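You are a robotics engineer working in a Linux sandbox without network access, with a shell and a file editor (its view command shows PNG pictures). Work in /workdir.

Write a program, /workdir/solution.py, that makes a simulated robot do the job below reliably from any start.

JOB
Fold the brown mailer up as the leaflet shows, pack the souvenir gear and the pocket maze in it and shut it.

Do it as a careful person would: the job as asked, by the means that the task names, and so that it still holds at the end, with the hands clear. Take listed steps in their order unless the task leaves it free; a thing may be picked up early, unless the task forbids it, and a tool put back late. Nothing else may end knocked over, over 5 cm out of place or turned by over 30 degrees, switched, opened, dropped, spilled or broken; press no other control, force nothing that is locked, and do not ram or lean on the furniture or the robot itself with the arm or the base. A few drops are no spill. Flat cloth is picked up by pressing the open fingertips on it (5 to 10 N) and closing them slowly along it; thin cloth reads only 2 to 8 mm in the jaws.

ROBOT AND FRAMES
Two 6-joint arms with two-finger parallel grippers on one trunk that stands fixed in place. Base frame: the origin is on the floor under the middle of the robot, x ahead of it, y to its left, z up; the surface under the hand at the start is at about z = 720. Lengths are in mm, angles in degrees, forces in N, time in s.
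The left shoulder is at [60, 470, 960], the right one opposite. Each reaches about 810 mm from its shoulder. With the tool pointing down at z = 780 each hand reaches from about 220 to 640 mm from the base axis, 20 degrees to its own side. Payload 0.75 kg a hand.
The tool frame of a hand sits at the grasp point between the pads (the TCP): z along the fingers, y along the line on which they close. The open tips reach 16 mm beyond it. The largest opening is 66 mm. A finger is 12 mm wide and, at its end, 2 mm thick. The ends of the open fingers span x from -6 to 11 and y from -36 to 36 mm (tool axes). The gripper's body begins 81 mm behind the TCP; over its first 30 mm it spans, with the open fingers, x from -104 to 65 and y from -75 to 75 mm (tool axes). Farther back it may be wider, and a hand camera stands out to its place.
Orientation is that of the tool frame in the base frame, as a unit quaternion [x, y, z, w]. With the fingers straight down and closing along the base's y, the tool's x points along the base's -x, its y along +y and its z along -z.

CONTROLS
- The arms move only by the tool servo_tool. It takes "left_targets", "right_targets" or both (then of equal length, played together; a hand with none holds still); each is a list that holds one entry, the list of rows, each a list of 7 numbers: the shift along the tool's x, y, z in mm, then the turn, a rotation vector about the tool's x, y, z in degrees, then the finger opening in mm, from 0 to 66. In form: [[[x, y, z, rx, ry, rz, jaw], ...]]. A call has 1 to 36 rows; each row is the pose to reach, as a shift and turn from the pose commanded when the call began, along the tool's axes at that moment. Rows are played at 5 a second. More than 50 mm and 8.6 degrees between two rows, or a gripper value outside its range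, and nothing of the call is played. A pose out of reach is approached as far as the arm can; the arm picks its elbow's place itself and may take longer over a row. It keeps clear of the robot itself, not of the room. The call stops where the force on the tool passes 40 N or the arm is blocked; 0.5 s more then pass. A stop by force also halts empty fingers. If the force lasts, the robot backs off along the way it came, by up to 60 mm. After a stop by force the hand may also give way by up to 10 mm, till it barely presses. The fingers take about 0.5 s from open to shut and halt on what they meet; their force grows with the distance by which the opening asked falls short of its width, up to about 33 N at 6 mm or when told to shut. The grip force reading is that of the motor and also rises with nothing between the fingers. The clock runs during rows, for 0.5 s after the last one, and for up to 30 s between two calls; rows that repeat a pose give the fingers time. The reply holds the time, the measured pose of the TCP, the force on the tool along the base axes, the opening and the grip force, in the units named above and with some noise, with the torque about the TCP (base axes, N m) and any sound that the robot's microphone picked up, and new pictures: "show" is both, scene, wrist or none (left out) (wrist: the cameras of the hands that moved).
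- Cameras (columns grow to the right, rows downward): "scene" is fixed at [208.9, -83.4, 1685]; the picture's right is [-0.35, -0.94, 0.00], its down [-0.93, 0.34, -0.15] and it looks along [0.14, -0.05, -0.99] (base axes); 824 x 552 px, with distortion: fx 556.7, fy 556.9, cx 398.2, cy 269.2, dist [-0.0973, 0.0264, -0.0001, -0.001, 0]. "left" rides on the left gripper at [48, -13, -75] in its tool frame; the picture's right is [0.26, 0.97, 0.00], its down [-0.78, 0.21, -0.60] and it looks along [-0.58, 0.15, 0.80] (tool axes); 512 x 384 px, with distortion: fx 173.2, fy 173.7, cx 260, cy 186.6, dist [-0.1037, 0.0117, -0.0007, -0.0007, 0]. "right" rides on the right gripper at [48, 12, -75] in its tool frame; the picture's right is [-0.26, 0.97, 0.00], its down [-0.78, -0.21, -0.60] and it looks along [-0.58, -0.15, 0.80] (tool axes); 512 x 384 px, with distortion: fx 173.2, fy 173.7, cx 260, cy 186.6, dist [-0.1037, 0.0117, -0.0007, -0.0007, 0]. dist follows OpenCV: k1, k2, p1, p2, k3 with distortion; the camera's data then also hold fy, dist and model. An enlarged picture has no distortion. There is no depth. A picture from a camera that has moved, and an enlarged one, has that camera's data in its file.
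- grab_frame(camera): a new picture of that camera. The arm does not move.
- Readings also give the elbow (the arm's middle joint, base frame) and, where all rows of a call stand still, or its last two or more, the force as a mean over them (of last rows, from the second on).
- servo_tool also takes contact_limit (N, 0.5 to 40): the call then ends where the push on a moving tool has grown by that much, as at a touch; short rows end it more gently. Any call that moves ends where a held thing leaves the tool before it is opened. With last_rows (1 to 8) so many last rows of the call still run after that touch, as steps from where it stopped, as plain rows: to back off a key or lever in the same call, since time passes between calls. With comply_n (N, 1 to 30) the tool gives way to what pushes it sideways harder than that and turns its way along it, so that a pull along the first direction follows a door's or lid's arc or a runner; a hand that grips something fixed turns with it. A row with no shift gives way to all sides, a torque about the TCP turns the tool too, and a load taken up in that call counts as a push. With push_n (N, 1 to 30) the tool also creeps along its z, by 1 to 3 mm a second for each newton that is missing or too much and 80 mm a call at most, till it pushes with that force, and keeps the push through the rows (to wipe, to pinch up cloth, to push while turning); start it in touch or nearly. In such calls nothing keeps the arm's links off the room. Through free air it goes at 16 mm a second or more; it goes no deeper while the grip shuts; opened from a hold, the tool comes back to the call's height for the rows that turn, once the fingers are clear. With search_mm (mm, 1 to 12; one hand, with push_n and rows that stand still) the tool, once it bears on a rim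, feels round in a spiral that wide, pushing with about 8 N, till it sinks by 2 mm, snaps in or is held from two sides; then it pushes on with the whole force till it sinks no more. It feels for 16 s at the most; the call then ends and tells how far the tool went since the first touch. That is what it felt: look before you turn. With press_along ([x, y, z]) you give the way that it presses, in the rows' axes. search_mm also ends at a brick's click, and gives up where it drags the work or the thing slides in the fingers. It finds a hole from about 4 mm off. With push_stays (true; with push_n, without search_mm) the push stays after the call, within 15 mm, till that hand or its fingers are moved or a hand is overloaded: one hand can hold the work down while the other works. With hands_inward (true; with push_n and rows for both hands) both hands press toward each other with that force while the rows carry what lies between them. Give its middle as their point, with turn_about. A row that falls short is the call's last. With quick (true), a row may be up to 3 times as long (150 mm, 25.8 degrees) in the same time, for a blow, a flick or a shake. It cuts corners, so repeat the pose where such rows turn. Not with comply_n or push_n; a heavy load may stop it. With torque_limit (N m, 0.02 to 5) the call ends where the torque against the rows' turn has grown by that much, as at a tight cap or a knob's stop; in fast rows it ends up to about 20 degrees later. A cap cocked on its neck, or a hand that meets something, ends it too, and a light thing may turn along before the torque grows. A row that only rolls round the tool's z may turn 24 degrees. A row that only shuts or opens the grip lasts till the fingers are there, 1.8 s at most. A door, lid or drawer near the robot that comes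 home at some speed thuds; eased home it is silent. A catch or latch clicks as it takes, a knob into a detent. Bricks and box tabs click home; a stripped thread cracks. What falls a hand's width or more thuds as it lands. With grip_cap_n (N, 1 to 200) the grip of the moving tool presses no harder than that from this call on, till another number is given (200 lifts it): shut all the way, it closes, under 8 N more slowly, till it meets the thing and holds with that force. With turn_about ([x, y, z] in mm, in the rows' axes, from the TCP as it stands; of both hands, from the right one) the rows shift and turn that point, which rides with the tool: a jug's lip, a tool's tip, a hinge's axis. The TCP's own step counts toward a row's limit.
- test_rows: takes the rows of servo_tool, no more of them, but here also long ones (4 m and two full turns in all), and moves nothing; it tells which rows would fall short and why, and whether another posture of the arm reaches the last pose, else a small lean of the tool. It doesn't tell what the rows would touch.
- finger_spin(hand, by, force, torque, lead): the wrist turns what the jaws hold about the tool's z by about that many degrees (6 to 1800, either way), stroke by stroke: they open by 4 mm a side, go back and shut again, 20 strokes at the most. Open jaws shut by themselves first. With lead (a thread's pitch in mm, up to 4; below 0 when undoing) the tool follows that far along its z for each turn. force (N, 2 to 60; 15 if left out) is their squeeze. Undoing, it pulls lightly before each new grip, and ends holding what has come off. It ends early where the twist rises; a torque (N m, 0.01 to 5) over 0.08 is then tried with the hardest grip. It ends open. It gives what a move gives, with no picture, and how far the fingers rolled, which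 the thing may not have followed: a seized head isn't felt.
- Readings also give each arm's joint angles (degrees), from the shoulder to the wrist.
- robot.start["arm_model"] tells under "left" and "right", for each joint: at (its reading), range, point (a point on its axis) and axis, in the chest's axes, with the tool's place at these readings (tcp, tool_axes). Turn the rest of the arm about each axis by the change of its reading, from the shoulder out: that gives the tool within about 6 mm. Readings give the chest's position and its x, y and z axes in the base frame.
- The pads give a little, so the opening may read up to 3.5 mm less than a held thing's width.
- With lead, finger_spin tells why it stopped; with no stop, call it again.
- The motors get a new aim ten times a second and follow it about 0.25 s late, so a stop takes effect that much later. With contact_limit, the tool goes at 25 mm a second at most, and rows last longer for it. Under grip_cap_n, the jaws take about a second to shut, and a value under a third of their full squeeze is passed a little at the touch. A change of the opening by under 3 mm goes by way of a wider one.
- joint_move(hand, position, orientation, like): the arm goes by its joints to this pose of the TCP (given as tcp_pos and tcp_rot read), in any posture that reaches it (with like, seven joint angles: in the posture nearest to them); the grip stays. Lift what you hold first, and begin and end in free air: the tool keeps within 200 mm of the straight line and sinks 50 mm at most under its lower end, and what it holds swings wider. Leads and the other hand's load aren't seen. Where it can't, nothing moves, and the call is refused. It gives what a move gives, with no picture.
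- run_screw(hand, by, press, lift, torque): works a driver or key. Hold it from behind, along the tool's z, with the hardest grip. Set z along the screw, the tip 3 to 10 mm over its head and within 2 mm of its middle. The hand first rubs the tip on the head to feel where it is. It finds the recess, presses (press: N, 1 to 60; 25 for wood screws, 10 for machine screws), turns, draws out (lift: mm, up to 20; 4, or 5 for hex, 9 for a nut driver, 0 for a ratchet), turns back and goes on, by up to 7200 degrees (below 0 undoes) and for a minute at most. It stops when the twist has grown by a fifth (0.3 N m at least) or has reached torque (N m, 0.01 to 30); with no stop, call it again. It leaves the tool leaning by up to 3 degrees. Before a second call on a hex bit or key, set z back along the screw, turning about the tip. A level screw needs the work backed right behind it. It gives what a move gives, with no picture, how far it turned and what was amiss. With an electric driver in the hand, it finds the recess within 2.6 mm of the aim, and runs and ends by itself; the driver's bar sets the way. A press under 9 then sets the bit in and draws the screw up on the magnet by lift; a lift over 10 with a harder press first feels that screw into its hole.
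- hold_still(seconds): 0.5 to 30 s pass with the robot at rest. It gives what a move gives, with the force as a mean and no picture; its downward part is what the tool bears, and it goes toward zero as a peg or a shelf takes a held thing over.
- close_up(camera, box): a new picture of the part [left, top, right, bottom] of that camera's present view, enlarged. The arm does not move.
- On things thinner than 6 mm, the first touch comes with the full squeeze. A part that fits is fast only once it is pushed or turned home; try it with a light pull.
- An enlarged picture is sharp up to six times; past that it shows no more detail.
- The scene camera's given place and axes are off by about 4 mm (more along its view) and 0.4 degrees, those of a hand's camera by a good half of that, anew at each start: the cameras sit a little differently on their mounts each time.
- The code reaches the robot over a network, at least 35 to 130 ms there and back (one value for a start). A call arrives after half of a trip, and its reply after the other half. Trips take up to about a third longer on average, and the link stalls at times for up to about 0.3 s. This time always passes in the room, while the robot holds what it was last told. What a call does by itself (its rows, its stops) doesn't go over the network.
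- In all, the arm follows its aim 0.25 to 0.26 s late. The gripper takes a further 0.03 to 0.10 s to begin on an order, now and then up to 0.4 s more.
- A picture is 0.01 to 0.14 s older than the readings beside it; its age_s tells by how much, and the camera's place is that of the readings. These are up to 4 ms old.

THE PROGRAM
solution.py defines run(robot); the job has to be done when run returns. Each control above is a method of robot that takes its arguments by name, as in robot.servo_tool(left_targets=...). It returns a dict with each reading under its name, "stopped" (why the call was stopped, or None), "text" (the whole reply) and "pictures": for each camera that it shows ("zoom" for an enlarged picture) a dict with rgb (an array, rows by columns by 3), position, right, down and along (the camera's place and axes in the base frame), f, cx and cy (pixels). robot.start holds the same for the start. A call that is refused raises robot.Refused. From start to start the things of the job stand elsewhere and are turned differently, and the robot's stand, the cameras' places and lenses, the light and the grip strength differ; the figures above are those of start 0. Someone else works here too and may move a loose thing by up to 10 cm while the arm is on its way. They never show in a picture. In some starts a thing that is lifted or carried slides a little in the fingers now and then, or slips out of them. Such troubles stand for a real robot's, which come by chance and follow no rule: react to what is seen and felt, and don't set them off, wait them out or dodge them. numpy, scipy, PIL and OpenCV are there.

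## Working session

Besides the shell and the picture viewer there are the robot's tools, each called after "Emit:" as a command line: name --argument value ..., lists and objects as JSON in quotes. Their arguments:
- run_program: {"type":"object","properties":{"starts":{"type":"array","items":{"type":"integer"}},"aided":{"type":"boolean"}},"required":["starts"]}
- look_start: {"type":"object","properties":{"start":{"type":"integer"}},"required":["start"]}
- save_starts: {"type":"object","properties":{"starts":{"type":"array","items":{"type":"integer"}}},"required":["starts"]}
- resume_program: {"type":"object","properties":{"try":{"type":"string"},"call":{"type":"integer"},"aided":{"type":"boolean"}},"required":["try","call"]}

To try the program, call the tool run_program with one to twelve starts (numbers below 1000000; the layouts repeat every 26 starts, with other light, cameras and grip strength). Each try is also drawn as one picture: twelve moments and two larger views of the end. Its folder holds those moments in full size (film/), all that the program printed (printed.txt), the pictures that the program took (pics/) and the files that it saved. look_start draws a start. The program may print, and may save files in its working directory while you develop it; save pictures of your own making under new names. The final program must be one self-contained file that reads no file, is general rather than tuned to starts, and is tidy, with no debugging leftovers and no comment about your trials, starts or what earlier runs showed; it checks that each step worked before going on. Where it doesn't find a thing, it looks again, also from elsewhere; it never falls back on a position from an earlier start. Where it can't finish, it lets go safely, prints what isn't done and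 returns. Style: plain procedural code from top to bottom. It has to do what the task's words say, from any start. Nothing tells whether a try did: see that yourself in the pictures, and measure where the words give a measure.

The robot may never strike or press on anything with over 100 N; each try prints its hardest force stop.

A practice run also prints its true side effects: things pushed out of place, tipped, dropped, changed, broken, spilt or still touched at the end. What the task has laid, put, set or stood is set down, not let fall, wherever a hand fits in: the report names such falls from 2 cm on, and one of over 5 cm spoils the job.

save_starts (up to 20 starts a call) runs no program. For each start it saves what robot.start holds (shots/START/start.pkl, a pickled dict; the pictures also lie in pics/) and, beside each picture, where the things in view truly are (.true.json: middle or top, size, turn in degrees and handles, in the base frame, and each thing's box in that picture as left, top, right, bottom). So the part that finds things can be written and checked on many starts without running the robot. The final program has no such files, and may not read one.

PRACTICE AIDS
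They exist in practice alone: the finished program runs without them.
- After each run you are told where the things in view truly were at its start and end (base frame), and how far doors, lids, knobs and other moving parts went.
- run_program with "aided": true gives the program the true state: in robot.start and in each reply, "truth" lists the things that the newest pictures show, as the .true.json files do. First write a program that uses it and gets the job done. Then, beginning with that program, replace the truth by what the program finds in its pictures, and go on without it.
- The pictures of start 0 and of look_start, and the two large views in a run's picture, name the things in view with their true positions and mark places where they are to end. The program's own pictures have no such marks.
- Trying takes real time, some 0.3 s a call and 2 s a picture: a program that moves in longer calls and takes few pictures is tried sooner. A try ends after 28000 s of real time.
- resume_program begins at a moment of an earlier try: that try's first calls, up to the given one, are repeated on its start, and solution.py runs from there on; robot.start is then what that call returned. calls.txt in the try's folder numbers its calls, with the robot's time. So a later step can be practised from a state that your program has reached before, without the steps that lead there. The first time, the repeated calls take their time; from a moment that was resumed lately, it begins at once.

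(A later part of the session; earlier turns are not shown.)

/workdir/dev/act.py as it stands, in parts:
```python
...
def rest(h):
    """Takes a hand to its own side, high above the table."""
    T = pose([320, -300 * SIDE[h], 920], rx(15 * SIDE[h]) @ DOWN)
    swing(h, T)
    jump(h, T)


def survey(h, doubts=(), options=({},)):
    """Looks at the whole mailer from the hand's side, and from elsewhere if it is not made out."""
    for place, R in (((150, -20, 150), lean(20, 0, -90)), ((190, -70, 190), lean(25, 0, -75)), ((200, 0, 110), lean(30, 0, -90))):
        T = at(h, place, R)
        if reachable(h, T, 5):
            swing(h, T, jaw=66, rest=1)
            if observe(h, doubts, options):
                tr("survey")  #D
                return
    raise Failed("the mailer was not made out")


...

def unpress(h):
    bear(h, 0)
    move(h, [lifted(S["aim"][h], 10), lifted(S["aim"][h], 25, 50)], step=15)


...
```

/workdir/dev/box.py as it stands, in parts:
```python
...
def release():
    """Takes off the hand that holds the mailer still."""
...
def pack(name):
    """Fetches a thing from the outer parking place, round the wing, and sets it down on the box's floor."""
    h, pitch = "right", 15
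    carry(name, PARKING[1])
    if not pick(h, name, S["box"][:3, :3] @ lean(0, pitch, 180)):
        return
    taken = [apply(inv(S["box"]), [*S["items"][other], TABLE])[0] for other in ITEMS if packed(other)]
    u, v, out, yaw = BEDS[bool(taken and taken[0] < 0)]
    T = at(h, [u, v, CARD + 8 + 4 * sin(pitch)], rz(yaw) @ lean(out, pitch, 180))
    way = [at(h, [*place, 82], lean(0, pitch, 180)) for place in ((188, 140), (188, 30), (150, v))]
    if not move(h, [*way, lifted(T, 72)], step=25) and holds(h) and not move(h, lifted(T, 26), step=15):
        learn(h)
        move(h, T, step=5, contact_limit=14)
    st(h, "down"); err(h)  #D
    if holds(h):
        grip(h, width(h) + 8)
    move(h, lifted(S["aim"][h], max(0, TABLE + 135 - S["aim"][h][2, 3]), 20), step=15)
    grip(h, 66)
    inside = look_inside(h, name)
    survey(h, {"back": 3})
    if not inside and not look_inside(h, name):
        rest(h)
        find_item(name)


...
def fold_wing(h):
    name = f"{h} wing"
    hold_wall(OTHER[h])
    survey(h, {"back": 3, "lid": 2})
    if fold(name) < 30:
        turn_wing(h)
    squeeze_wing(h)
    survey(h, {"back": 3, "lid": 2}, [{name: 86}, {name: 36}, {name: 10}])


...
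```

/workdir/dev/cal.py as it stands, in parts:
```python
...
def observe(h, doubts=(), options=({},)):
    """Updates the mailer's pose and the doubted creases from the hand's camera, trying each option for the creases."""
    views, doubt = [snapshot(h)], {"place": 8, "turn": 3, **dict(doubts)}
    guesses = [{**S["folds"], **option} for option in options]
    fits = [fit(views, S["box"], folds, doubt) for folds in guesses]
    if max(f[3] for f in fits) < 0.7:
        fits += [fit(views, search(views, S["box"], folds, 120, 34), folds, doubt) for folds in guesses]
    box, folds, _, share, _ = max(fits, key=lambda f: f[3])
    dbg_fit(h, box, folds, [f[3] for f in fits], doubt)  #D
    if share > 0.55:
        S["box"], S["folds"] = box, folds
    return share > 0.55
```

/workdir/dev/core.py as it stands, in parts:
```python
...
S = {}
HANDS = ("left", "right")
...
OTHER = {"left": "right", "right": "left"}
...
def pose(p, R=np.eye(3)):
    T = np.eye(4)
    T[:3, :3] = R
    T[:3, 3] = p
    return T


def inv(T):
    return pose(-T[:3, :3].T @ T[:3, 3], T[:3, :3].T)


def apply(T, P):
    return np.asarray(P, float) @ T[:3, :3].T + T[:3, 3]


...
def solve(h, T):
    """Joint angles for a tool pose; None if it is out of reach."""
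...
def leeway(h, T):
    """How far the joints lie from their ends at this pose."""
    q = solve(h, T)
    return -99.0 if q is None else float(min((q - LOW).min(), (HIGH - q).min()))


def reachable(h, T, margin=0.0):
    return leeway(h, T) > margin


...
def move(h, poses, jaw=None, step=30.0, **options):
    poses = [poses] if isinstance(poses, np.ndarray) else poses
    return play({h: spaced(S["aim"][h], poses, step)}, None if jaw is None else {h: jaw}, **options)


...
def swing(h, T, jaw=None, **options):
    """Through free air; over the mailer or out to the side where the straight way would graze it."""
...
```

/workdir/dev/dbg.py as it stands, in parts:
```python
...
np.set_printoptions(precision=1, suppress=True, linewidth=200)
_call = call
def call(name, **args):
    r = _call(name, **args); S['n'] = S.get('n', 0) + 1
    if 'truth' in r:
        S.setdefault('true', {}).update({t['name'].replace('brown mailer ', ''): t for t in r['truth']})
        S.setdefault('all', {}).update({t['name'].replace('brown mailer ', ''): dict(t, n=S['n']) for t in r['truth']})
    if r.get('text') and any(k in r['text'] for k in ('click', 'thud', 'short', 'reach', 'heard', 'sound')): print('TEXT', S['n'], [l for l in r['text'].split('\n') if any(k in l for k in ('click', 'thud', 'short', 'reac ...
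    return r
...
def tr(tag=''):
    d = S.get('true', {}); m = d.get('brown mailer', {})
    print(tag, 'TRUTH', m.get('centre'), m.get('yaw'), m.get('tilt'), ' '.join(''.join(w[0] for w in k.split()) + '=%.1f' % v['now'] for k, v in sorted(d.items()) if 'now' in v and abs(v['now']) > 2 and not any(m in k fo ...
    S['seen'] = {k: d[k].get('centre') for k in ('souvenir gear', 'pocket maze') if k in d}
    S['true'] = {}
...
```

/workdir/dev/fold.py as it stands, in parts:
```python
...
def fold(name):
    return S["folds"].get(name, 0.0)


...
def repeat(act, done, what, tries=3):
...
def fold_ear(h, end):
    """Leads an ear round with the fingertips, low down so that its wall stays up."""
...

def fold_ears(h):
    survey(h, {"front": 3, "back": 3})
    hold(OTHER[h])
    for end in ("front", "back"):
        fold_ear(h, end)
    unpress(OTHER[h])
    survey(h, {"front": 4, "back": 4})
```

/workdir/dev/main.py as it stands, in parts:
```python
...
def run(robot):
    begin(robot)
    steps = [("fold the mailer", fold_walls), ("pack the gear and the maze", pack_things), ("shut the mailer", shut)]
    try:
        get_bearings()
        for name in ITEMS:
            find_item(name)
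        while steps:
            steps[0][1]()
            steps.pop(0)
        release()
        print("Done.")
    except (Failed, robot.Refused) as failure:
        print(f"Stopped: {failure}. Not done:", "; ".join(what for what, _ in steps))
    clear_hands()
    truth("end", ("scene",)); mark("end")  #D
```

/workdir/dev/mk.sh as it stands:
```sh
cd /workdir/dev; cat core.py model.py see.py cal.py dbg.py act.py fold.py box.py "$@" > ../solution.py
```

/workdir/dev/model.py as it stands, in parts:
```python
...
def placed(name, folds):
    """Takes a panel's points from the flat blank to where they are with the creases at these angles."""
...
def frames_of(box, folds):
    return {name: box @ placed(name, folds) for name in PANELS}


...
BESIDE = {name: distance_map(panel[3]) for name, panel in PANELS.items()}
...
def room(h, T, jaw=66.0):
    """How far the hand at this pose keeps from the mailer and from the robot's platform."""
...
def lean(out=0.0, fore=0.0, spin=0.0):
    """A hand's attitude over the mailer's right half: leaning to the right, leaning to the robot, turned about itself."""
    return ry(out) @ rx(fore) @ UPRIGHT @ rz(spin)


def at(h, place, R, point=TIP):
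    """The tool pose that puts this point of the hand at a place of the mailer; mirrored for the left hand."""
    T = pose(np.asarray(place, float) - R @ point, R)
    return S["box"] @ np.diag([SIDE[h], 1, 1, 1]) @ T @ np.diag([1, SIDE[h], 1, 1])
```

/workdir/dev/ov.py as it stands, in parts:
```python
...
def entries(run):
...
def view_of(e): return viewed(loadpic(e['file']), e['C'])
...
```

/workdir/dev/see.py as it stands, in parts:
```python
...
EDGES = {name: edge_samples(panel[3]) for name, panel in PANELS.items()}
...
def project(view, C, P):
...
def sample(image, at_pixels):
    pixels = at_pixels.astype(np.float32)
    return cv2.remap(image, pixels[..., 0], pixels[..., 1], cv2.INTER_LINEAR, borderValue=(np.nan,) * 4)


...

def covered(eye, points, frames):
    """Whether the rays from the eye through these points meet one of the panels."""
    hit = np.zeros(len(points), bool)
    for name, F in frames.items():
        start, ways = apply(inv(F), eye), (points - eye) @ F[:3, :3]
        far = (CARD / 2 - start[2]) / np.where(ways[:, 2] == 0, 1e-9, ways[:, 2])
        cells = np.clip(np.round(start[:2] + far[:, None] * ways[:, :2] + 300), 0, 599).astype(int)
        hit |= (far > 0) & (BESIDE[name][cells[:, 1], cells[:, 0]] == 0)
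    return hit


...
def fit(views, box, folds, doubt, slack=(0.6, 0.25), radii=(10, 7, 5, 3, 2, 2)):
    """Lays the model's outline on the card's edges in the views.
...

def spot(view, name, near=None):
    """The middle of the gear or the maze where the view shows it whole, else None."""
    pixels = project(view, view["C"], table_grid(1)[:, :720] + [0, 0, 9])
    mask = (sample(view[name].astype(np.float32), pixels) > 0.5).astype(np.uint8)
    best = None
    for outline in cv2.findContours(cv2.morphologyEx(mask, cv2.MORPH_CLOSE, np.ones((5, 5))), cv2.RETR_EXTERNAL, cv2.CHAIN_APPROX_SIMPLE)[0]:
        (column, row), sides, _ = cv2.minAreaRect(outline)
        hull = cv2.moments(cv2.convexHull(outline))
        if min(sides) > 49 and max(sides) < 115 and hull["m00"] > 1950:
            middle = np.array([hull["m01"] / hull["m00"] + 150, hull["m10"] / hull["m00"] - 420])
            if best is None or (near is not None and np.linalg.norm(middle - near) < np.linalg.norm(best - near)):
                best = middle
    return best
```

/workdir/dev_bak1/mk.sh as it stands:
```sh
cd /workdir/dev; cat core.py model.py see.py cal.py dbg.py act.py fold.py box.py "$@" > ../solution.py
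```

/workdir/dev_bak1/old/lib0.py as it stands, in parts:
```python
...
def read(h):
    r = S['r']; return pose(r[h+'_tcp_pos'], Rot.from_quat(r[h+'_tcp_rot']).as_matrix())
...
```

View /workdir/pics/a.png

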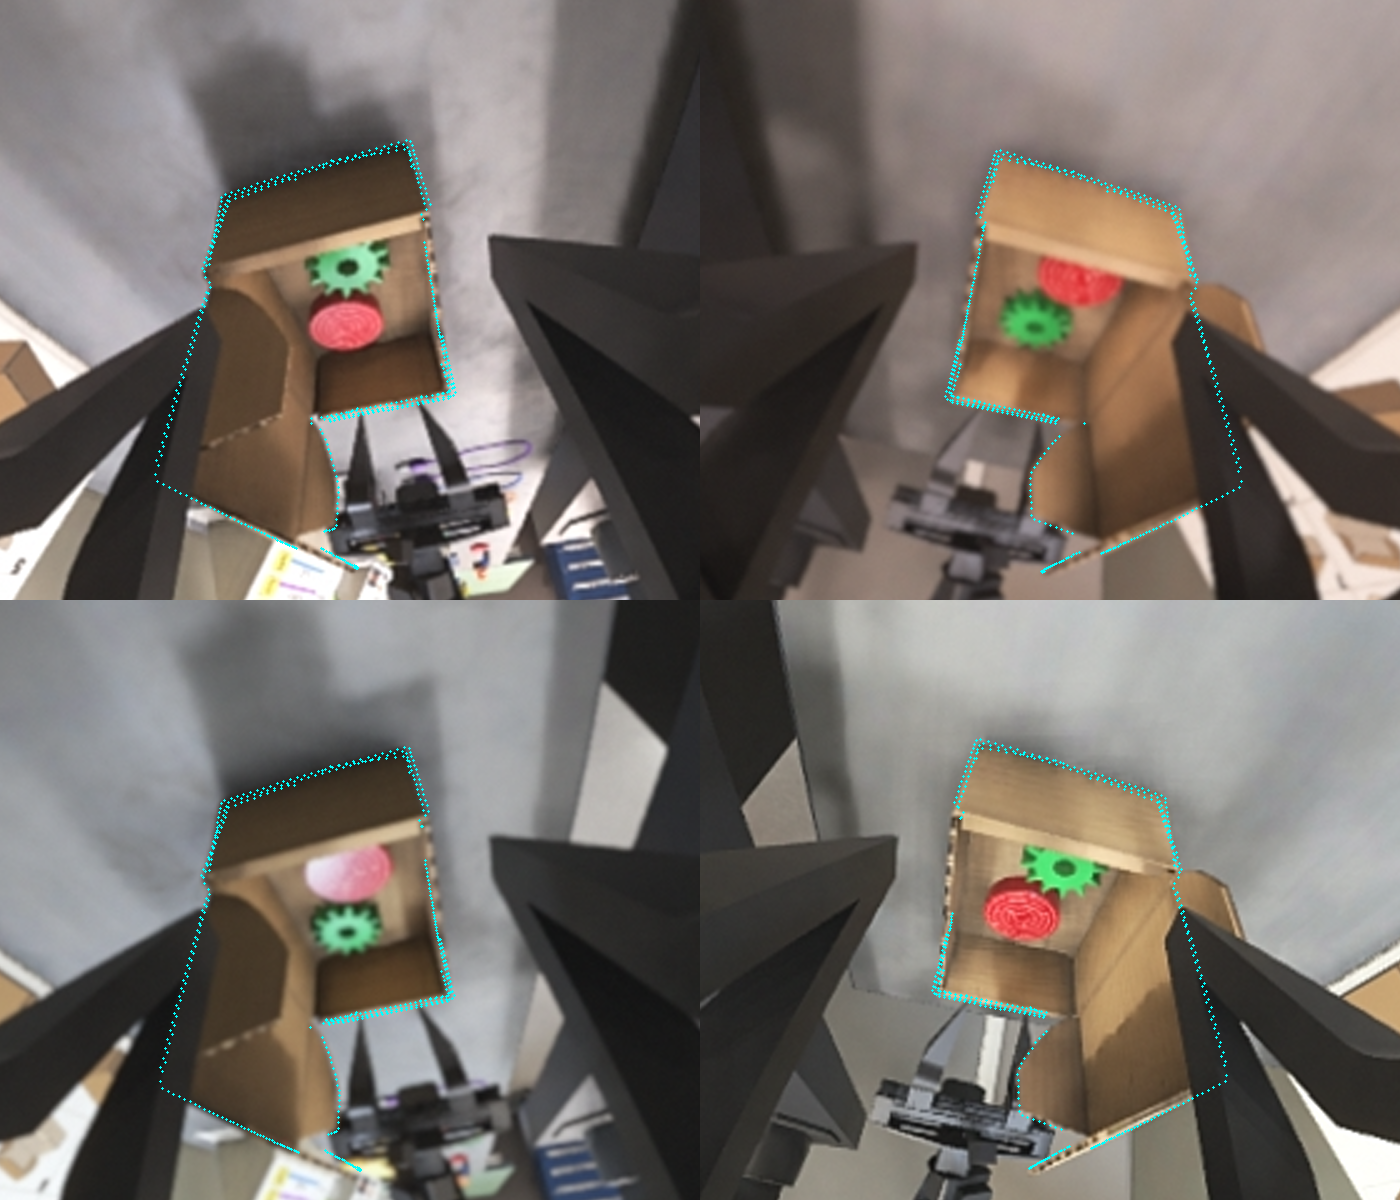

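```bash
cd /workdir/dev; python3 - <<'EOF'
import re
s=open('see.py').read()
s=s.replace('''def covered(eye, points, frames):
    """Whether the rays from the eye through these points meet one of the panels."""''','''def covered(eye, points, frames, margin=0):
    """Whether the rays from the eye through these points meet one of the panels."""''')
s=s.replace("(BESIDE[name][cells[:, 1], cells[:, 0]] == 0)\n    return hit","(BESIDE[name][cells[:, 1], cells[:, 0]] <= margin)\n    return hit")
s=s.replace('''def spot(view''','''def card_at(view, name, angle):
    """How much card the view shows where this panel would stand out from the rest at this angle; None if that is hidden."""
    rim = EDGES[name][:, 0]
    points = apply(S["box"] @ placed(name, {**S["folds"], name: angle}), np.vstack([rim * f + rim.mean(0) * (1 - f) for f in (0.3, 0.55, 0.8)]))
    free = ~covered(view["C"][:3, 3], points, frames_of(S["box"], S["folds"]), 7)
    card = sample(view["card"], project(view, view["C"], points[None]))[0]
    card = card[free & np.isfinite(card)]
    S["dbg"] = len(card)  #D
    return card.mean() if len(card) > 11 else None


def spot(view''')
open('see.py','w').write(s)
EOF
cat > t13.py <<'EOF'
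from ov import *
import ov
src2=None
def probe(v,name,a):
    rim = EDGES[name][:, 0]
    points = apply(S["box"] @ placed(name, {**S["folds"], name: a}), np.vstack([rim * f + rim.mean(0) * (1 - f) for f in (0.3, 0.55, 0.8)]))
    free = ~covered(v["C"][:3, 3], points, frames_of(S["box"], S["folds"]), 7)
    card = sample(v["card"], project(v, v["C"], points[None]))[0]
    ok=free&np.isfinite(card)
    return '%d/%d:%.2f'%(ok.sum(),free.sum(),card[ok].mean() if ok.any() else -1)
for run in ('063_start0','063_start3','063_start7'):
    L=entries(run)
    for e in L:
        if e['by'][2] in('fold_ears','fold_wing'):
            v=view_of(e); h=e['h']
            f=dict(e['folds'])
            if e['by'][2]=='fold_ears': f.update({f'{h} {k} ear':82 for k in ('front','back')})
            else: f[h+' wing']=86
            S['box'],S['folds'],(v['C'],),s,_=fit([v],e['box'],f,{'place':8,'turn':3,'back':3})
            if e['by'][2]=='fold_ears': print(run,e['where'][2],h,'%.2f'%s,[[probe(v,f'{h} {k} ear',a) for a in (0,30)] for k in ('front','back')])
            else: print(run,e['where'][2],h,'%.2f'%s,[probe(v,h+' wing',a) for a in (0,15,36,55)])
EOF
python3 t13.py
```

```text
063_start0 fold_ears:1204 left 0.76 [['50/50:1.00', '0/0:-1.00'], ['106/106:1.00', '15/15:1.00']]
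063_start0 fold_ears:1209 left 0.79 [['52/52:0.07', '0/0:-1.00'], ['107/107:0.09', '32/32:0.11']]
063_start0 fold_ears:1204 right 0.76 [['66/66:1.00', '0/0:-1.00'], ['107/107:1.00', '30/30:1.00']]
063_start0 fold_ears:1209 right 0.96 [['78/78:0.15', '0/0:-1.00'], ['107/107:0.12', '36/36:0.24']]
063_start0 fold_wing:1471 right 0.79 ['41/149:0.94', '31/122:0.98', '0/0:-1.00', '0/0:-1.00']
063_start0 fold_wing:1475 right 0.70 ['53/149:0.02', '36/122:0.00', '5/12:0.04', '0/0:-1.00']
063_start0 fold_wing:1471 left 0.81 ['125/149:0.58', '102/122:0.69', '10/12:0.72', '0/0:-1.00']
063_start0 fold_wing:1475 left 0.77 ['131/149:0.29', '102/122:0.30', '8/10:0.38', '0/0:-1.00']
063_start0 fold_wing:1471 left 0.85 ['106/149:0.30', '84/122:0.32', '0/0:-1.00', '0/0:-1.00']
063_start0 fold_wing:1475 left 0.81 ['115/149:0.28', '89/122:0.29', '0/0:-1.00', '0/0:-1.00']
063_start0 fold_wing:1471 left 0.83 ['111/149:0.28', '88/122:0.31', '0/0:-1.00', '0/0:-1.00']
063_start0 fold_wing:1475 left 0.84 ['109/149:0.29', '86/122:0.32', '0/0:-1.00', '0/0:-1.00']
063_start3 fold_ears:1204 left 0.76 [['57/57:0.98', '0/0:-1.00'], ['106/106:1.00', '13/13:1.00']]
063_start3 fold_ears:1209 left 0.83 [['57/57:0.18', '0/0:-1.00'], ['107/107:0.09', '32/32:0.14']]
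063_start3 fold_ears:1204 right 0.73 [['80/80:0.99', '0/0:-1.00'], ['107/107:1.00', '30/30:1.00']]
063_start3 fold_ears:1209 right 0.97 [['90/90:0.04', '0/0:-1.00'], ['107/107:0.00', '37/37:0.00']]
063_start3 fold_wing:1471 right 0.82 ['23/149:0.99', '14/122:1.00', '0/0:-1.00', '0/0:-1.00']
063_start3 fold_wing:1475 right 0.75 ['33/149:0.00', '25/122:0.00', '0/7:-1.00', '0/0:-1.00']
063_start3 fold_wing:1471 left 0.78 ['50/149:0.54', '34/122:0.85', '1/8:0.98', '0/0:-1.00']
063_start3 fold_wing:1475 left 0.80 ['37/149:0.09', '26/122:0.13', '0/10:-1.00', '0/0:-1.00']
063_start7 fold_ears:1204 left 0.75 [['53/53:0.98', '0/0:-1.00'], ['106/106:1.00', '18/18:1.00']]
063_start7 fold_ears:1209 left 0.86 [['56/56:0.20', '0/0:-1.00'], ['107/107:0.08', '34/34:0.11']]
063_start7 fold_ears:1204 right 0.74 [['64/64:0.99', '0/0:-1.00'], ['107/107:1.00', '32/32:1.00']]
063_start7 fold_ears:1209 right 0.98 [['77/78:0.01', '0/0:-1.00'], ['107/107:0.00', '40/40:0.00']]
063_start7 fold_wing:1471 right 0.81 ['15/149:1.00', '13/122:1.00', '0/0:-1.00', '0/0:-1.00']
063_start7 fold_wing:1475 right 0.65 ['28/149:0.00', '14/122:0.00', '0/0:-1.00', '0/0:-1.00']
063_start7 fold_wing:1471 left 0.78 ['28/149:0.46', '14/122:0.84', '0/13:-1.00', '0/0:-1.00']
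063_start7 fold_wing:1475 left 0.81 ['37/149:0.04', '26/122:0.05', '2/13:0.10', '0/0:-1.00']
```

```bash
cd /workdir/dev; python3 - <<'EOF'
def sub(f,a,b,n=1):
    s=open(f).read(); assert s.count(a)>=1,(f,a); assert n==0 or s.count(a)==n,(f,a,s.count(a)); open(f,'w').write(s.replace(a,b))
s=open('see.py').read()
i=s.index('def card_at'); j=s.index('def spot(')
s=s[:i]+'''def note_unfolded(view, name, angles):
    """Notes a panel as lying at the first of these angles at which the view shows card standing out from the rest."""
    rim = EDGES[name][:, 0]
    inside = np.vstack([rim * f + rim.mean(0) * (1 - f) for f in (0.3, 0.55, 0.8)])
    for angle in angles:
        points = apply(S["box"] @ placed(name, {**S["folds"], name: angle}), inside)
        card = sample(view["card"], project(view, view["C"], points[None]))[0]
        card = card[np.isfinite(card) & ~covered(view["C"][:3, 3], points, frames_of(S["box"], S["folds"]), 7)]
        print("  probe", name, angle, len(card), "%.2f" % card.mean() if len(card) else "")  #D
        if len(card) > 24 and card.mean() > 0.7:
            S["folds"][name] = angle
            return


'''+s[j:]
open('see.py','w').write(s)
sub('cal.py','''    """Updates the mailer's pose and the doubted creases from the hand's camera, trying each option for the creases."""''',
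'''    """Updates the mailer's pose and the doubted creases from the hand's camera, trying each option for the creases.

    Returns the view, or None if the mailer is not made out in it.
    """''')
sub('cal.py','''    if share > 0.55:
        S["box"], S["folds"] = box, folds
    return share > 0.55
''','''    if share < 0.55:
        return None
    S["box"], S["folds"] = box, folds
    return views[0]
''')
sub('act.py','''def survey(h, doubts=(), options=({},)):
    """Looks at the whole mailer from the hand's side, and from elsewhere if it is not made out."""
    for place, R in (((150, -20, 150), lean(20, 0, -90)), ((190, -70, 190), lean(25, 0, -75)), ((200, 0, 110), lean(30, 0, -90))):
        T = at(h, place, R)
        if reachable(h, T, 5):
            swing(h, T, jaw=66, rest=1)
            if observe(h, doubts, options):
                tr("survey")  #D
                return
''','''POSTS = (((150, -20, 150), lean(20, 0, -90)), ((190, -70, 190), lean(25, 0, -75)), ((200, 0, 110), lean(30, 0, -90)))


def survey(h, doubts=(), options=({},), posts=POSTS):
    """Looks at the whole mailer from the hand's side, and from elsewhere if it is not made out. Returns the view."""
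    for place, R in posts:
        T = at(h, place, R)
        if reachable(h, T, 5):
            swing(h, T, jaw=66, rest=1)
            view = observe(h, doubts, options)
            if view:
                tr("survey")  #D
                return view
''')
sub('fold.py','''    for end in ("front", "back"):
        fold_ear(h, end)
    unpress(OTHER[h])
    survey(h, {"front": 4, "back": 4})
''','''    for end in ("front", "back"):
        if fold(f"{h} {end} ear") < 70:
            fold_ear(h, end)
    unpress(OTHER[h])
    view = survey(h, {"front": 4, "back": 4})
    for end in ("front", "back"):
        note_unfolded(view, f"{h} {end} ear", (0, 30))
''')
sub('main.py','''        fold_ears(h)
''','''        repeat(lambda: fold_ears(h), lambda: min(fold(f"{h} front ear"), fold(f"{h} back ear")) > 70, f"the {h} ears are not folded")
''')
sub('box.py','''    survey(h, {"back": 3, "lid": 2}, [{name: 86}, {name: 36}, {name: 10}])
''','''    view = survey(h, {"back": 3, "lid": 2}, [{name: 86}], (((110, -75, 170), lean(5, 25, -90)), *POSTS))
    note_unfolded(view, name, (10, 36, 55))
''')
sub('box.py','''    unpress(h)
    survey(h, {"lid": 5},''','''    unpress(h)
    release()
    rest(OTHER[h])
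    survey(h, {"lid": 5},''')
sub('box.py','''        move(h, T, step=5, contact_limit=14)
''','''        move(h, T, step=5, rest=1)
''')
sub('main.py','''        release()
        print("Done.")''','''        print("Done.")''')
sub('dbg.py','''_call = call
''','''_call = call
_print = print
_out = open('dbg.txt', 'w')
def print(*a, **k):
    _print(*a, **k, file=_out, flush=True)
    if a and isinstance(a[0], str) and a[0].startswith(('Done', 'Stopped', 'The ')): _print(*a, **k)
''')
open('pr.sh','w').write('''cat /workdir/runs/$1/dbg.txt | sed -E 's/ (lbe|lfe|liw|llw)=[-0-9.]+//g; s/TRUTH //; s/\\.0,/,/g' | cut -c1-${2:-190}\n''')
EOF
cat > t13.py <<'EOF'
from ov import *
e=entries('063_start0')[-1]
S['box']=e['box']; S['folds']={**e['folds'],'left wing':86}
for dx in (-15,0,15):
  S['box']=pose([dx,0,0])@e['box']
  for h in HANDS:
    T=at(h,(110,-75,170),lean(5,25,-90)); print(h,leeway(h,T),solve(h,T),room(h,T))
    C=T@pose([48,-13 if h=='left' else 12,-75]); print(apply(inv(S['box']),C[:3,3]))
EOF
python3 t13.py; sed -n 1,12p dbg.py | cut -c1-200; grep -n "lbe\|tuck" ../runs/063_start0/printed.txt | head -3
```

```text
left 41.713413347561065 [ 69.67   2.44 122.59 -30.78  44.71  -1.21] 38.00673208998073
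[-162.04 -125.24  242.72]
right 51.29047798696856 [ 75.57  16.55 102.46 -29.21  54.29   4.79] 37.833847474102754
[ 162.07 -124.33  243.14]
left 40.91439879433605 [ 67.18   3.35 121.41 -30.26  43.91  -3.93] 38.00673208998073
[-162.04 -125.24  242.72]
right 50.739742026978774 [ 73.53  17.21 101.44 -28.94  53.74   2.65] 37.833847474102754
[ 162.07 -124.33  243.14]
left 40.207225800302076 [ 64.78   4.34 120.09 -29.65  43.21  -6.65] 38.00673208998067
[-162.04 -125.24  242.72]
right 50.04828770695298 [ 71.54  17.95 100.29 -28.6   53.26   0.49] 37.833847474102704
[ 162.07 -124.33  243.14]


import pickle, os
np.set_printoptions(precision=1, suppress=True, linewidth=200)
_call = call
_print = print
_out = open('dbg.txt', 'w')
def print(*a, **k):
    _print(*a, **k, file=_out, flush=True)
    if a and isinstance(a[0], str) and a[0].startswith(('Done', 'Stopped', 'The ')): _print(*a, **k)
def call(name, **args):
    r = _call(name, **args); S['n'] = S.get('n', 0) + 1
52:top TRUTH [358.0, 34.0, 721.0] -92.0 0 bw=142.5 lbe=-11.0 lfe=-6.0 llw=15.2 rbe=-11.1 rfe=-6.0 riw=15.0
55:survey TRUTH [357.0, 34.0, 722.0] -92.0 0 bw=83.0 fw=83.5 lbe=-4.7 lfe=-5.9 liw=15.3 llw=15.2 rbe=-7.1 rfe=-5.9 riw=15.0
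59:survey TRUTH [357.0, 34.0, 722.0] -92.0 0 bw=83.0 fw=83.5 lbe=-4.7 lfe=-5.9 liw=15.3 llw=15.2 riw=15.0
```

```bash
cd /workdir/dev; sed -i 's/((110, -75, 170), lean(5, 25, -90))/((85, -80, 170), lean(5, 25, -90))/' box.py; for s in 0 3 7 11; do grep MARK ../runs/063_start$s/printed.txt | awk '{printf "%s %s | ", $2, $NF}'; echo; done; head -48 ../runs/063_start11/printed.txt | sed -E 's/ (lbe|lfe|liw|llw)=[-0-9.]+//g; s/TRUTH //; s/\.0,/,/g' | cut -c1-170
```

```text
laid 186.4 | centred 290.0 | pried 386.5 | walls 480.5 | ears 607.2 | raised 707.2 | closed 779.9 | closed 856.6 | packed 966.0 | end 1211.1 | 
laid 182.9 | centred 283.5 | pried 380.0 | walls 472.7 | ears 599.0 | raised 697.9 | closed 769.2 | closed 845.8 | packed 953.2 | wings 1118.8 | end 1175.8 | 
laid 180.8 | centred 285.3 | pried 381.0 | walls 475.8 | ears 600.3 | raised 699.3 | closed 769.8 | closed 844.8 | packed 953.7 | wings 1119.6 | end 1176.9 | 
laid 183.2 | centred 289.9 | pried 394.8 | walls 491.2 | ears 618.4 | raised 719.2 | closed 793.8 | closed 873.5 | packed 987.2 | wings 1217.0 | end 1276.9 | 
1.0 0.94 0.94 0.99 0.92 0.98 1.0 0.9 0.99 0.97 0.89 0.99 calib 1.7952675171913925 [ 1.1  0.1 -0.1 -3.5  0.6  1.7  1.4 -0.1  1.9 -0.1  0.3  0.2  0.8  0.3 -0.2 -1.6 -0.6  0
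found souvenir gear [ 377.  -144.9] None
found pocket maze [ 610.8 -129.9] None
pick pocket maze right [ 5.   3.1 -8.1] [ 610.8 -129.9] [ 608.9 -121.2] [608, -125, 728.0]
gripped j53.4 g21.6 F[ 4.7 -7.8  2.6] [365, 141, 721.0] -97.0 0 
carried pocket maze [524.5 -65.9]
pick souvenir gear right [ 1.   1.  -9.9] [ 377.  -144.9] [ 375.  -137.9] [373, -141, 728.0]
gripped j54.1 g22.2 F[ 4.1 -2.6  1.8] [365, 141, 721.0] -97.0 0 
carried souvenir gear [ 493.8 -127.4]
  fit left 1.00 [310.2 118.7] -91.4 moved [-8.7 13.2] 
survey [311, 115, 722.0] -92.0 0 
  fit left 0.95 [301.8 111.4] -90.5 moved [-1.4  4.8] 
survey [303, 107, 722.0] -91.0 0 
 [303, 107, 722.0] -91.0 0 
MARK laid out call 100 t 183.2
  fit left 1.00 [302.2 108.8] -90.6 moved [2.6 0.4] 
shut j58.9 g5.9 F[-1.6 -5.3 21.2] [303, 107, 722.0] -91.0 0 
rolled j47.1 g8.9 F[-10.4  -8.5  24. ] [303, 107, 722.0] -91.0 0
  fit left 0.94 [302.1 108.7] -91.6 moved [ 0.2 -0. ] lw=11.9
survey [304, 105, 722.0] -92.0 0
  fit left 0.97 [302.5 107.3] -91.8 moved [1.4 0.4] 
  fit left 0.92 0.56 [302.2 111.3] -90.9 moved [-4.  -0.5] b=46.0 lw=14.4
survey [303, 107, 721.0] -91.0 0 bw=45.2
  fit left 0.94 [352.   35.6] -90.5 moved [-5.6 -3. ] b=40.6
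survey [353, 32, 722.0] -91.0 0 bw=40.4
 None None None 
MARK centred call 157 t 289.9
  fit right 1.00 [352.2  32.9] -90.2 moved [2.7 0.3] 
shut j61.0 g6.3 F[ 0.8  1.2 24.1] [354, 33, 721.0] -90.0 0 bw=40.3
rolled j58.8 g13.0 F[ 7.7 -4.8 23. ] [354, 33, 722.0] -90.0 0 bw=40.3 riw=37.1 rwt=3.4
  fit right 0.95 [353.1  32.6] -90.2 moved [0.3 0.8] ri=15.0
survey [353, 32, 722.0] -90.0 0 bw=40.3 riw=15.4
  fit left 0.87 [352.6  34.8] -90.3 moved [-2.2 -0.4] 
shut j60.5 g6.2 F[-7.9 -7.2 27.8] [354, 31, 721.0] -91.0 0 bw=40.3 riw=15.3
rolled j58.2 g12.2 F[-8.  -8.  26.9] [354, 31, 722.0] -91.0 0 bw=40.3 riw=15.3
  fit left 0.94 [353.   34.1] -90.6 moved [0.7 0.4] li=16.3
survey [354, 30, 722.0] -91.0 0 bw=40.3 riw=15.3
  fit left 0.98 [351.8  33.6] -90.8 moved [ 0.5 -1.2] 
shut j64.3 g5.7 F[-3.5 -3.3 25.2] [353, 30, 722.0] -91.0 0 bw=40.3 riw=15.3
rolled j56.3 g13.1 F[-6.2 -9.7 26. ] [353, 30, 721.0] -91.0 0 bw=40.3 fw=36.2
  fit left 0.95 [355.   34.6] -90.7 moved [-1.   3.2] f=14.3
survey [356, 30, 721.0] -91.0 0 bw=40.2 fw=14.5 riw=15.1
 None None None 
MARK pried call 220 t 394.8
  fit left 0.94 [354.6  34. ] -90.7 moved [ 0.6 -0.4] f=14.3
touch j65.8 g0.1 F[-7.1 -5.9  2.9] [356, 31, 721.0] -91.0 0 bw=40.2 fw=14.5 riw=15.1
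 l tip [-49.8 -74.7   8.7] err [ 0.2 -3.2 -0.4] rot [ 0.1 -0.  -0.2] F [-7.1 -5.9  2.9] w 65.8 0.1
top j65.8 g0.3 F[ -9.  -10.6  10.5] [360, 32, 721.0] -93.0 0 bw=40.2 fw=140.5 rfe=-9.9 riw=15.1
```

```bash
cd /workdir/dev; sh mk.sh main.py; python3 -c "import ast;ast.parse(open('/workdir/solution.py').read())"
```

```text
(no output)
```

Emit:
run_program --starts '[1,2,4,5,9,16,18,21,22,25,6,8]' --aided true

```text
start 1: the program ran to its end; ended at 116 s after 68 calls; force stops 0; side effects: none; picture: runs/064_start1/film.png
truly, at the start (base frame, mm): brown mailer middle [388.0, 223.0, 721.0], turned -64.0 degrees; souvenir gear middle [458.0, -71.0, 728.0], turned -57.0 degrees; brown mailer inside top [391.0, 224.0, 723.0], turned -64.0 degrees; pocket maze middle [569.0, 41.0, 728.0], turned 149.0 degrees; brown mailer back wall middle [462.0, 258.0, 721.0], turned to -0.0 degrees (shut 90.0, open 0.0); brown mailer left back ear middle [414.0, 355.0, 721.0], turned to 0.0 degrees (shut 90.0, open 0.0); brown mailer left lid wing middle [492.0, 382.0, 721.0], turned to 0.0 degrees (shut 90.0, open 0.0); brown mailer lid middle [534.0, 293.0, 721.0], turned to -0.0 degrees (shut 90.0, open 0.0); brown mailer left outer wall middle [337.0, 329.0, 721.0], turned to -0.0 degrees (shut 90.0, open 0.0); brown mailer tuck flap middle [603.0, 326.0, 721.0], turned to -0.0 degrees (shut 90.0, open 0.0); brown mailer left wall top middle [322.0, 359.0, 721.0], turned to 0.0 degrees (shut 90.0, open 0.0); brown mailer right lid wing middle [577.0, 204.0, 721.0], turned to 0.0 degrees (shut 90.0, open 0.0); brown mailer right back ear middle [507.0, 160.0, 721.0], turned to 0.0 degrees (shut 90.0, open 0.0); brown mailer left inner wall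 middle [308.0, 388.0, 721.0], turned to 0.0 degrees (shut 90.0, open 0.0); brown mailer left front ear middle [268.0, 285.0, 721.0], turned to -0.0 degrees (shut 90.0, open 0.0); brown mailer front wall middle [314.0, 187.0, 721.0], turned to 0.0 degrees (shut 90.0, open 0.0)
truly, at the end (base frame, mm): brown mailer middle [388.0, 223.0, 721.0], turned -64.0 degrees; souvenir gear middle [521.0, -71.0, 728.0], turned -76.0 degrees; brown mailer inside top [391.0, 224.0, 723.0], turned -64.0 degrees; pocket maze middle [569.0, 41.0, 728.0], turned 149.0 degrees; brown mailer left outer wall middle [337.0, 329.0, 721.0], turned to -0.0 degrees (shut 90.0, open 0.0); brown mailer left front ear middle [268.0, 285.0, 721.0], turned to -0.0 degrees (shut 90.0, open 0.0); brown mailer left wall top middle [322.0, 359.0, 721.0], turned to 0.0 degrees (shut 90.0, open 0.0); brown mailer left inner wall middle [308.0, 388.0, 721.0], turned to 0.0 degrees (shut 90.0, open 0.0); brown mailer left back ear middle [414.0, 355.0, 721.0], turned to 0.0 degrees (shut 90.0, open 0.0); brown mailer front wall middle [314.0, 187.0, 721.0], turned to 0.0 degrees (shut 90.0, open 0.0); brown mailer back wall middle [462.0, 258.0, 721.0], turned to -0.0 degrees (shut 90.0, open 0.0); brown mailer left lid wing middle [492.0, 382.0, 721.0], turned to 0.0 degrees (shut 90.0, open 0.0); brown mailer lid middle [534.0, 293.0, 721.0], turned to -0.0 degrees (shut 90.0, open 0.0); brown mailer right front ear middle [362.0, 91.0, 721.0], turned to -0.0 degrees (shut 90.0, open 0.0); brown mailer right outer wall middle [439.0, 116.0, 721.0], turned to -0.0 degrees (shut 90.0, open 0.0); brown mailer right back ear middle [507.0, 160.0, 721.0], turned to 0.0 degrees (shut 90.0, open 0.0)
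truly, parts that move: brown mailer back wall turns from 90 (shut) to 0 (open) degrees: -0 at the start, -0 to -0 on the way, -0 at the end; brown mailer left back ear turns from 90 (shut) to 0 (open) degrees: 0 at the start, 0 to 0 on the way, 0 at the end; brown mailer left lid wing turns from 90 (shut) to 0 (open) degrees: 0 at the start, 0 to 0 on the way, 0 at the end; brown mailer lid turns from 90 (shut) to 0 (open) degrees: -0 at the start, -0 to -0 on the way, -0 at the end; brown mailer left outer wall turns from 90 (shut) to 0 (open) degrees: -0 at the start, -0 to -0 on the way, -0 at the end; brown mailer tuck flap turns from 90 (shut) to 0 (open) degrees: -0 at the start, -0 to -0 on the way, -0 at the end; brown mailer left wall top turns from 90 (shut) to 0 (open) degrees: 0 at the start, 0 to 0 on the way, 0 at the end; brown mailer right lid wing turns from 90 (shut) to 0 (open) degrees: 0 at the start, 0 to 0 on the way, 0 at the end
Stopped: the pocket maze could not be moved. Not done: fold the mailer; pack the gear and the maze; shut the mailer

start 2: the program ran to its end; ended at 1246 s after 614 calls; force stops 0; side effects: none; picture: runs/064_start2/film.png
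truly, at the start (base frame, mm): brown mailer middle [335.0, 81.0, 721.0], turned -109.0 degrees; souvenir gear middle [293.0, -111.0, 731.0], turned -66.0 degrees; brown mailer inside top [339.0, 79.0, 723.0], turned -109.0 degrees; pocket maze middle [559.0, -127.0, 728.0], turned -70.0 degrees; brown mailer right inner wall middle [276.0, -93.0, 721.0], turned to 0.0 degrees (shut 90.0, open 0.0); brown mailer right wall top middle [287.0, -62.0, 721.0], turned to 0.0 degrees (shut 90.0, open 0.0); brown mailer front wall middle [258.0, 107.0, 722.0], turned to -0.0 degrees (shut 90.0, open 0.0); brown mailer left outer wall middle [373.0, 192.0, 721.0], turned to 0.0 degrees (shut 90.0, open 0.0); brown mailer left front ear middle [294.0, 209.0, 721.0], turned to -0.0 degrees (shut 90.0, open 0.0); brown mailer right back ear middle [377.0, -47.0, 721.0], turned to -0.0 degrees (shut 90.0, open 0.0); brown mailer right outer wall middle [297.0, -31.0, 721.0], turned to -0.0 degrees (shut 90.0, open 0.0); brown mailer left wall top middle [384.0, 223.0, 721.0], turned to 0.0 degrees (shut 90.0, open 0.0); brown mailer back wall middle [413.0, 54.0, 721.0], turned to -0.0 degrees (shut 90.0, open 0.0); brown mailer left back ear middle [446.0, 157.0, 721.0], turned to 0.0 degrees (shut 90.0, open 0.0); brown mailer left inner wall middle [394.0, 254.0, 721.0], turned to 0.0 degrees (shut 90.0, open 0.0); brown mailer right lid wing middle [458.0, -65.0, 721.0], turned to 0.0 degrees (shut 90.0, open 0.0)
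truly, at the end (base frame, mm): brown mailer middle [308.0, 50.0, 721.0], turned -86.0 degrees; brown mailer left wall top middle [302.0, 135.0, 781.0], turned to 87.9 degrees (shut 90.0, open 0.0); brown mailer left outer wall middle [302.0, 138.0, 751.0], turned to 89.5 degrees (shut 90.0, open 0.0); brown mailer left lid wing middle [304.0, 127.0, 757.0], turned to 89.0 degrees (shut 90.0, open 0.0); brown mailer left inner wall middle [303.0, 131.0, 752.0], turned to 91.4 degrees (shut 90.0, open 0.0); brown mailer left front ear middle [269.0, 132.0, 752.0], turned to 89.4 degrees (shut 90.0, open 0.0); brown mailer lid middle [308.0, 50.0, 778.0], turned to 91.3 degrees (shut 90.0, open 0.0); brown mailer right wall top middle [313.0, -36.0, 781.0], turned to 83.1 degrees (shut 90.0, open 0.0); brown mailer back wall middle [359.0, 53.0, 751.0], turned to 91.3 degrees (shut 90.0, open 0.0); brown mailer tuck flap middle [258.0, 46.0, 750.0], turned to 88.1 degrees (shut 90.0, open 0.0); brown mailer front wall middle [252.0, 46.0, 750.0], turned to 83.2 degrees (shut 90.0, open 0.0); brown mailer right outer wall middle [313.0, -39.0, 751.0], turned to 89.6 degrees (shut 90.0, open 0.0); brown mailer right front ear middle [280.0, -38.0, 752.0], turned to 89.4 degrees (shut 90.0, open 0.0); brown mailer right inner wall middle [313.0, -32.0, 752.0], turned to 96.1 degrees (shut 90.0, open 0.0); mailer leaflet middle [742.0, 232.0, 853.0], turned -95.0 degrees
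truly, parts that move: brown mailer right inner wall turns from 90 (shut) to 0 (open) degrees: 0 at the start, -0.3 to 108.6 on the way, 96.1 at the end; brown mailer right wall top turns from 90 (shut) to 0 (open) degrees: 0 at the start, 0 to 91.5 on the way, 83.1 at the end; brown mailer front wall turns from 90 (shut) to 0 (open) degrees: -0 at the start, -0 to 141.8 on the way, 83.2 at the end; brown mailer left outer wall turns from 90 (shut) to 0 (open) degrees: 0 at the start, -0.2 to 90.5 on the way, 89.5 at the end; brown mailer left front ear turns from 90 (shut) to 0 (open) degrees: -0 at the start, -14.5 to 139.2 on the way, 89.4 at the end; brown mailer right back ear turns from 90 (shut) to 0 (open) degrees: -0 at the start, -18.8 to 140.6 on the way, 89.4 at the end; brown mailer right outer wall turns from 90 (shut) to 0 (open) degrees: -0 at the start, -0.2 to 90.5 on the way, 89.6 at the end; brown mailer left wall top turns from 90 (shut) to 0 (open) degrees: 0 at the start, 0 to 95.4 on the way, 87.9 at the end
Done.

start 4: the program ran to its end; ended at 1282 s after 635 calls; force stops 1, the hardest at 48 N; side effects: none; picture: runs/064_start4/film.png
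truly, at the start (base frame, mm): brown mailer middle [325.0, -11.0, 721.0], turned -58.0 degrees; souvenir gear middle [286.0, -186.0, 730.0], turned 99.0 degrees; brown mailer inside top [328.0, -9.0, 723.0], turned -58.0 degrees; pocket maze middle [531.0, -117.0, 728.0], turned -58.0 degrees; brown mailer right inner wall middle [423.0, -165.0, 721.0], turned to 0.0 degrees (shut 90.0, open 0.0); brown mailer right front ear middle [315.0, -145.0, 721.0], turned to -0.0 degrees (shut 90.0, open 0.0); brown mailer right wall top middle [406.0, -138.0, 721.0], turned to 0.0 degrees (shut 90.0, open 0.0); brown mailer right outer wall middle [388.0, -110.0, 721.0], turned to -0.0 degrees (shut 90.0, open 0.0); brown mailer left outer wall middle [262.0, 89.0, 721.0], turned to -0.0 degrees (shut 90.0, open 0.0); brown mailer left wall top middle [244.0, 117.0, 721.0], turned to 0.0 degrees (shut 90.0, open 0.0); brown mailer left front ear middle [199.0, 37.0, 721.0], turned to -0.0 degrees (shut 90.0, open 0.0); brown mailer left back ear middle [335.0, 124.0, 721.0], turned to 0.0 degrees (shut 90.0, open 0.0); brown mailer front wall middle [256.0, -55.0, 721.0], turned to -0.0 degrees (shut 90.0, open 0.0); brown mailer back wall middle [394.0, 33.0, 721.0], turned to -0.0 degrees (shut 90.0, open 0.0); brown mailer left inner wall middle [227.0, 144.0, 721.0], turned to 0.0 degrees (shut 90.0, open 0.0); brown mailer right back ear middle [451.0, -59.0, 721.0], turned to 0.0 degrees (shut 90.0, open 0.0)
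truly, at the end (base frame, mm): brown mailer middle [285.0, 54.0, 721.0], turned -49.0 degrees; souvenir gear middle [280.0, 94.0, 731.0], turned 140.0 degrees; brown mailer inside top [288.0, 57.0, 723.0], turned -49.0 degrees; pocket maze middle [320.0, 47.0, 731.0], turned 6.0 degrees; brown mailer left lid wing middle [240.0, 146.0, 826.0], turned to 6.2 degrees (shut 90.0, open 0.0); brown mailer left wall top middle [229.0, 119.0, 780.0], turned to 94.2 degrees (shut 90.0, open 0.0); brown mailer lid middle [307.0, 73.0, 826.0], turned to 24.4 degrees (shut 90.0, open 0.0); brown mailer left outer wall middle [227.0, 121.0, 751.0], turned to 89.6 degrees (shut 90.0, open 0.0); brown mailer left inner wall middle [231.0, 116.0, 751.0], turned to 85.1 degrees (shut 90.0, open 0.0); brown mailer tuck flap middle [270.0, 42.0, 873.0], turned to 63.2 degrees (shut 90.0, open 0.0); brown mailer back wall middle [324.0, 88.0, 751.0], turned to 91.3 degrees (shut 90.0, open 0.0); purple plug middle [400.0, 518.0, 728.0], turned -90.0 degrees; brown mailer right lid wing middle [345.0, 0.0, 817.0], turned to 81.4 degrees (shut 90.0, open 0.0); purple lead middle [293.0, 555.0, 723.0]; brown mailer right wall top middle [341.0, -10.0, 780.0], turned to 93.0 degrees (shut 90.0, open 0.0); brown mailer front wall middle [245.0, 20.0, 751.0], turned to 89.2 degrees (shut 90.0, open 0.0)
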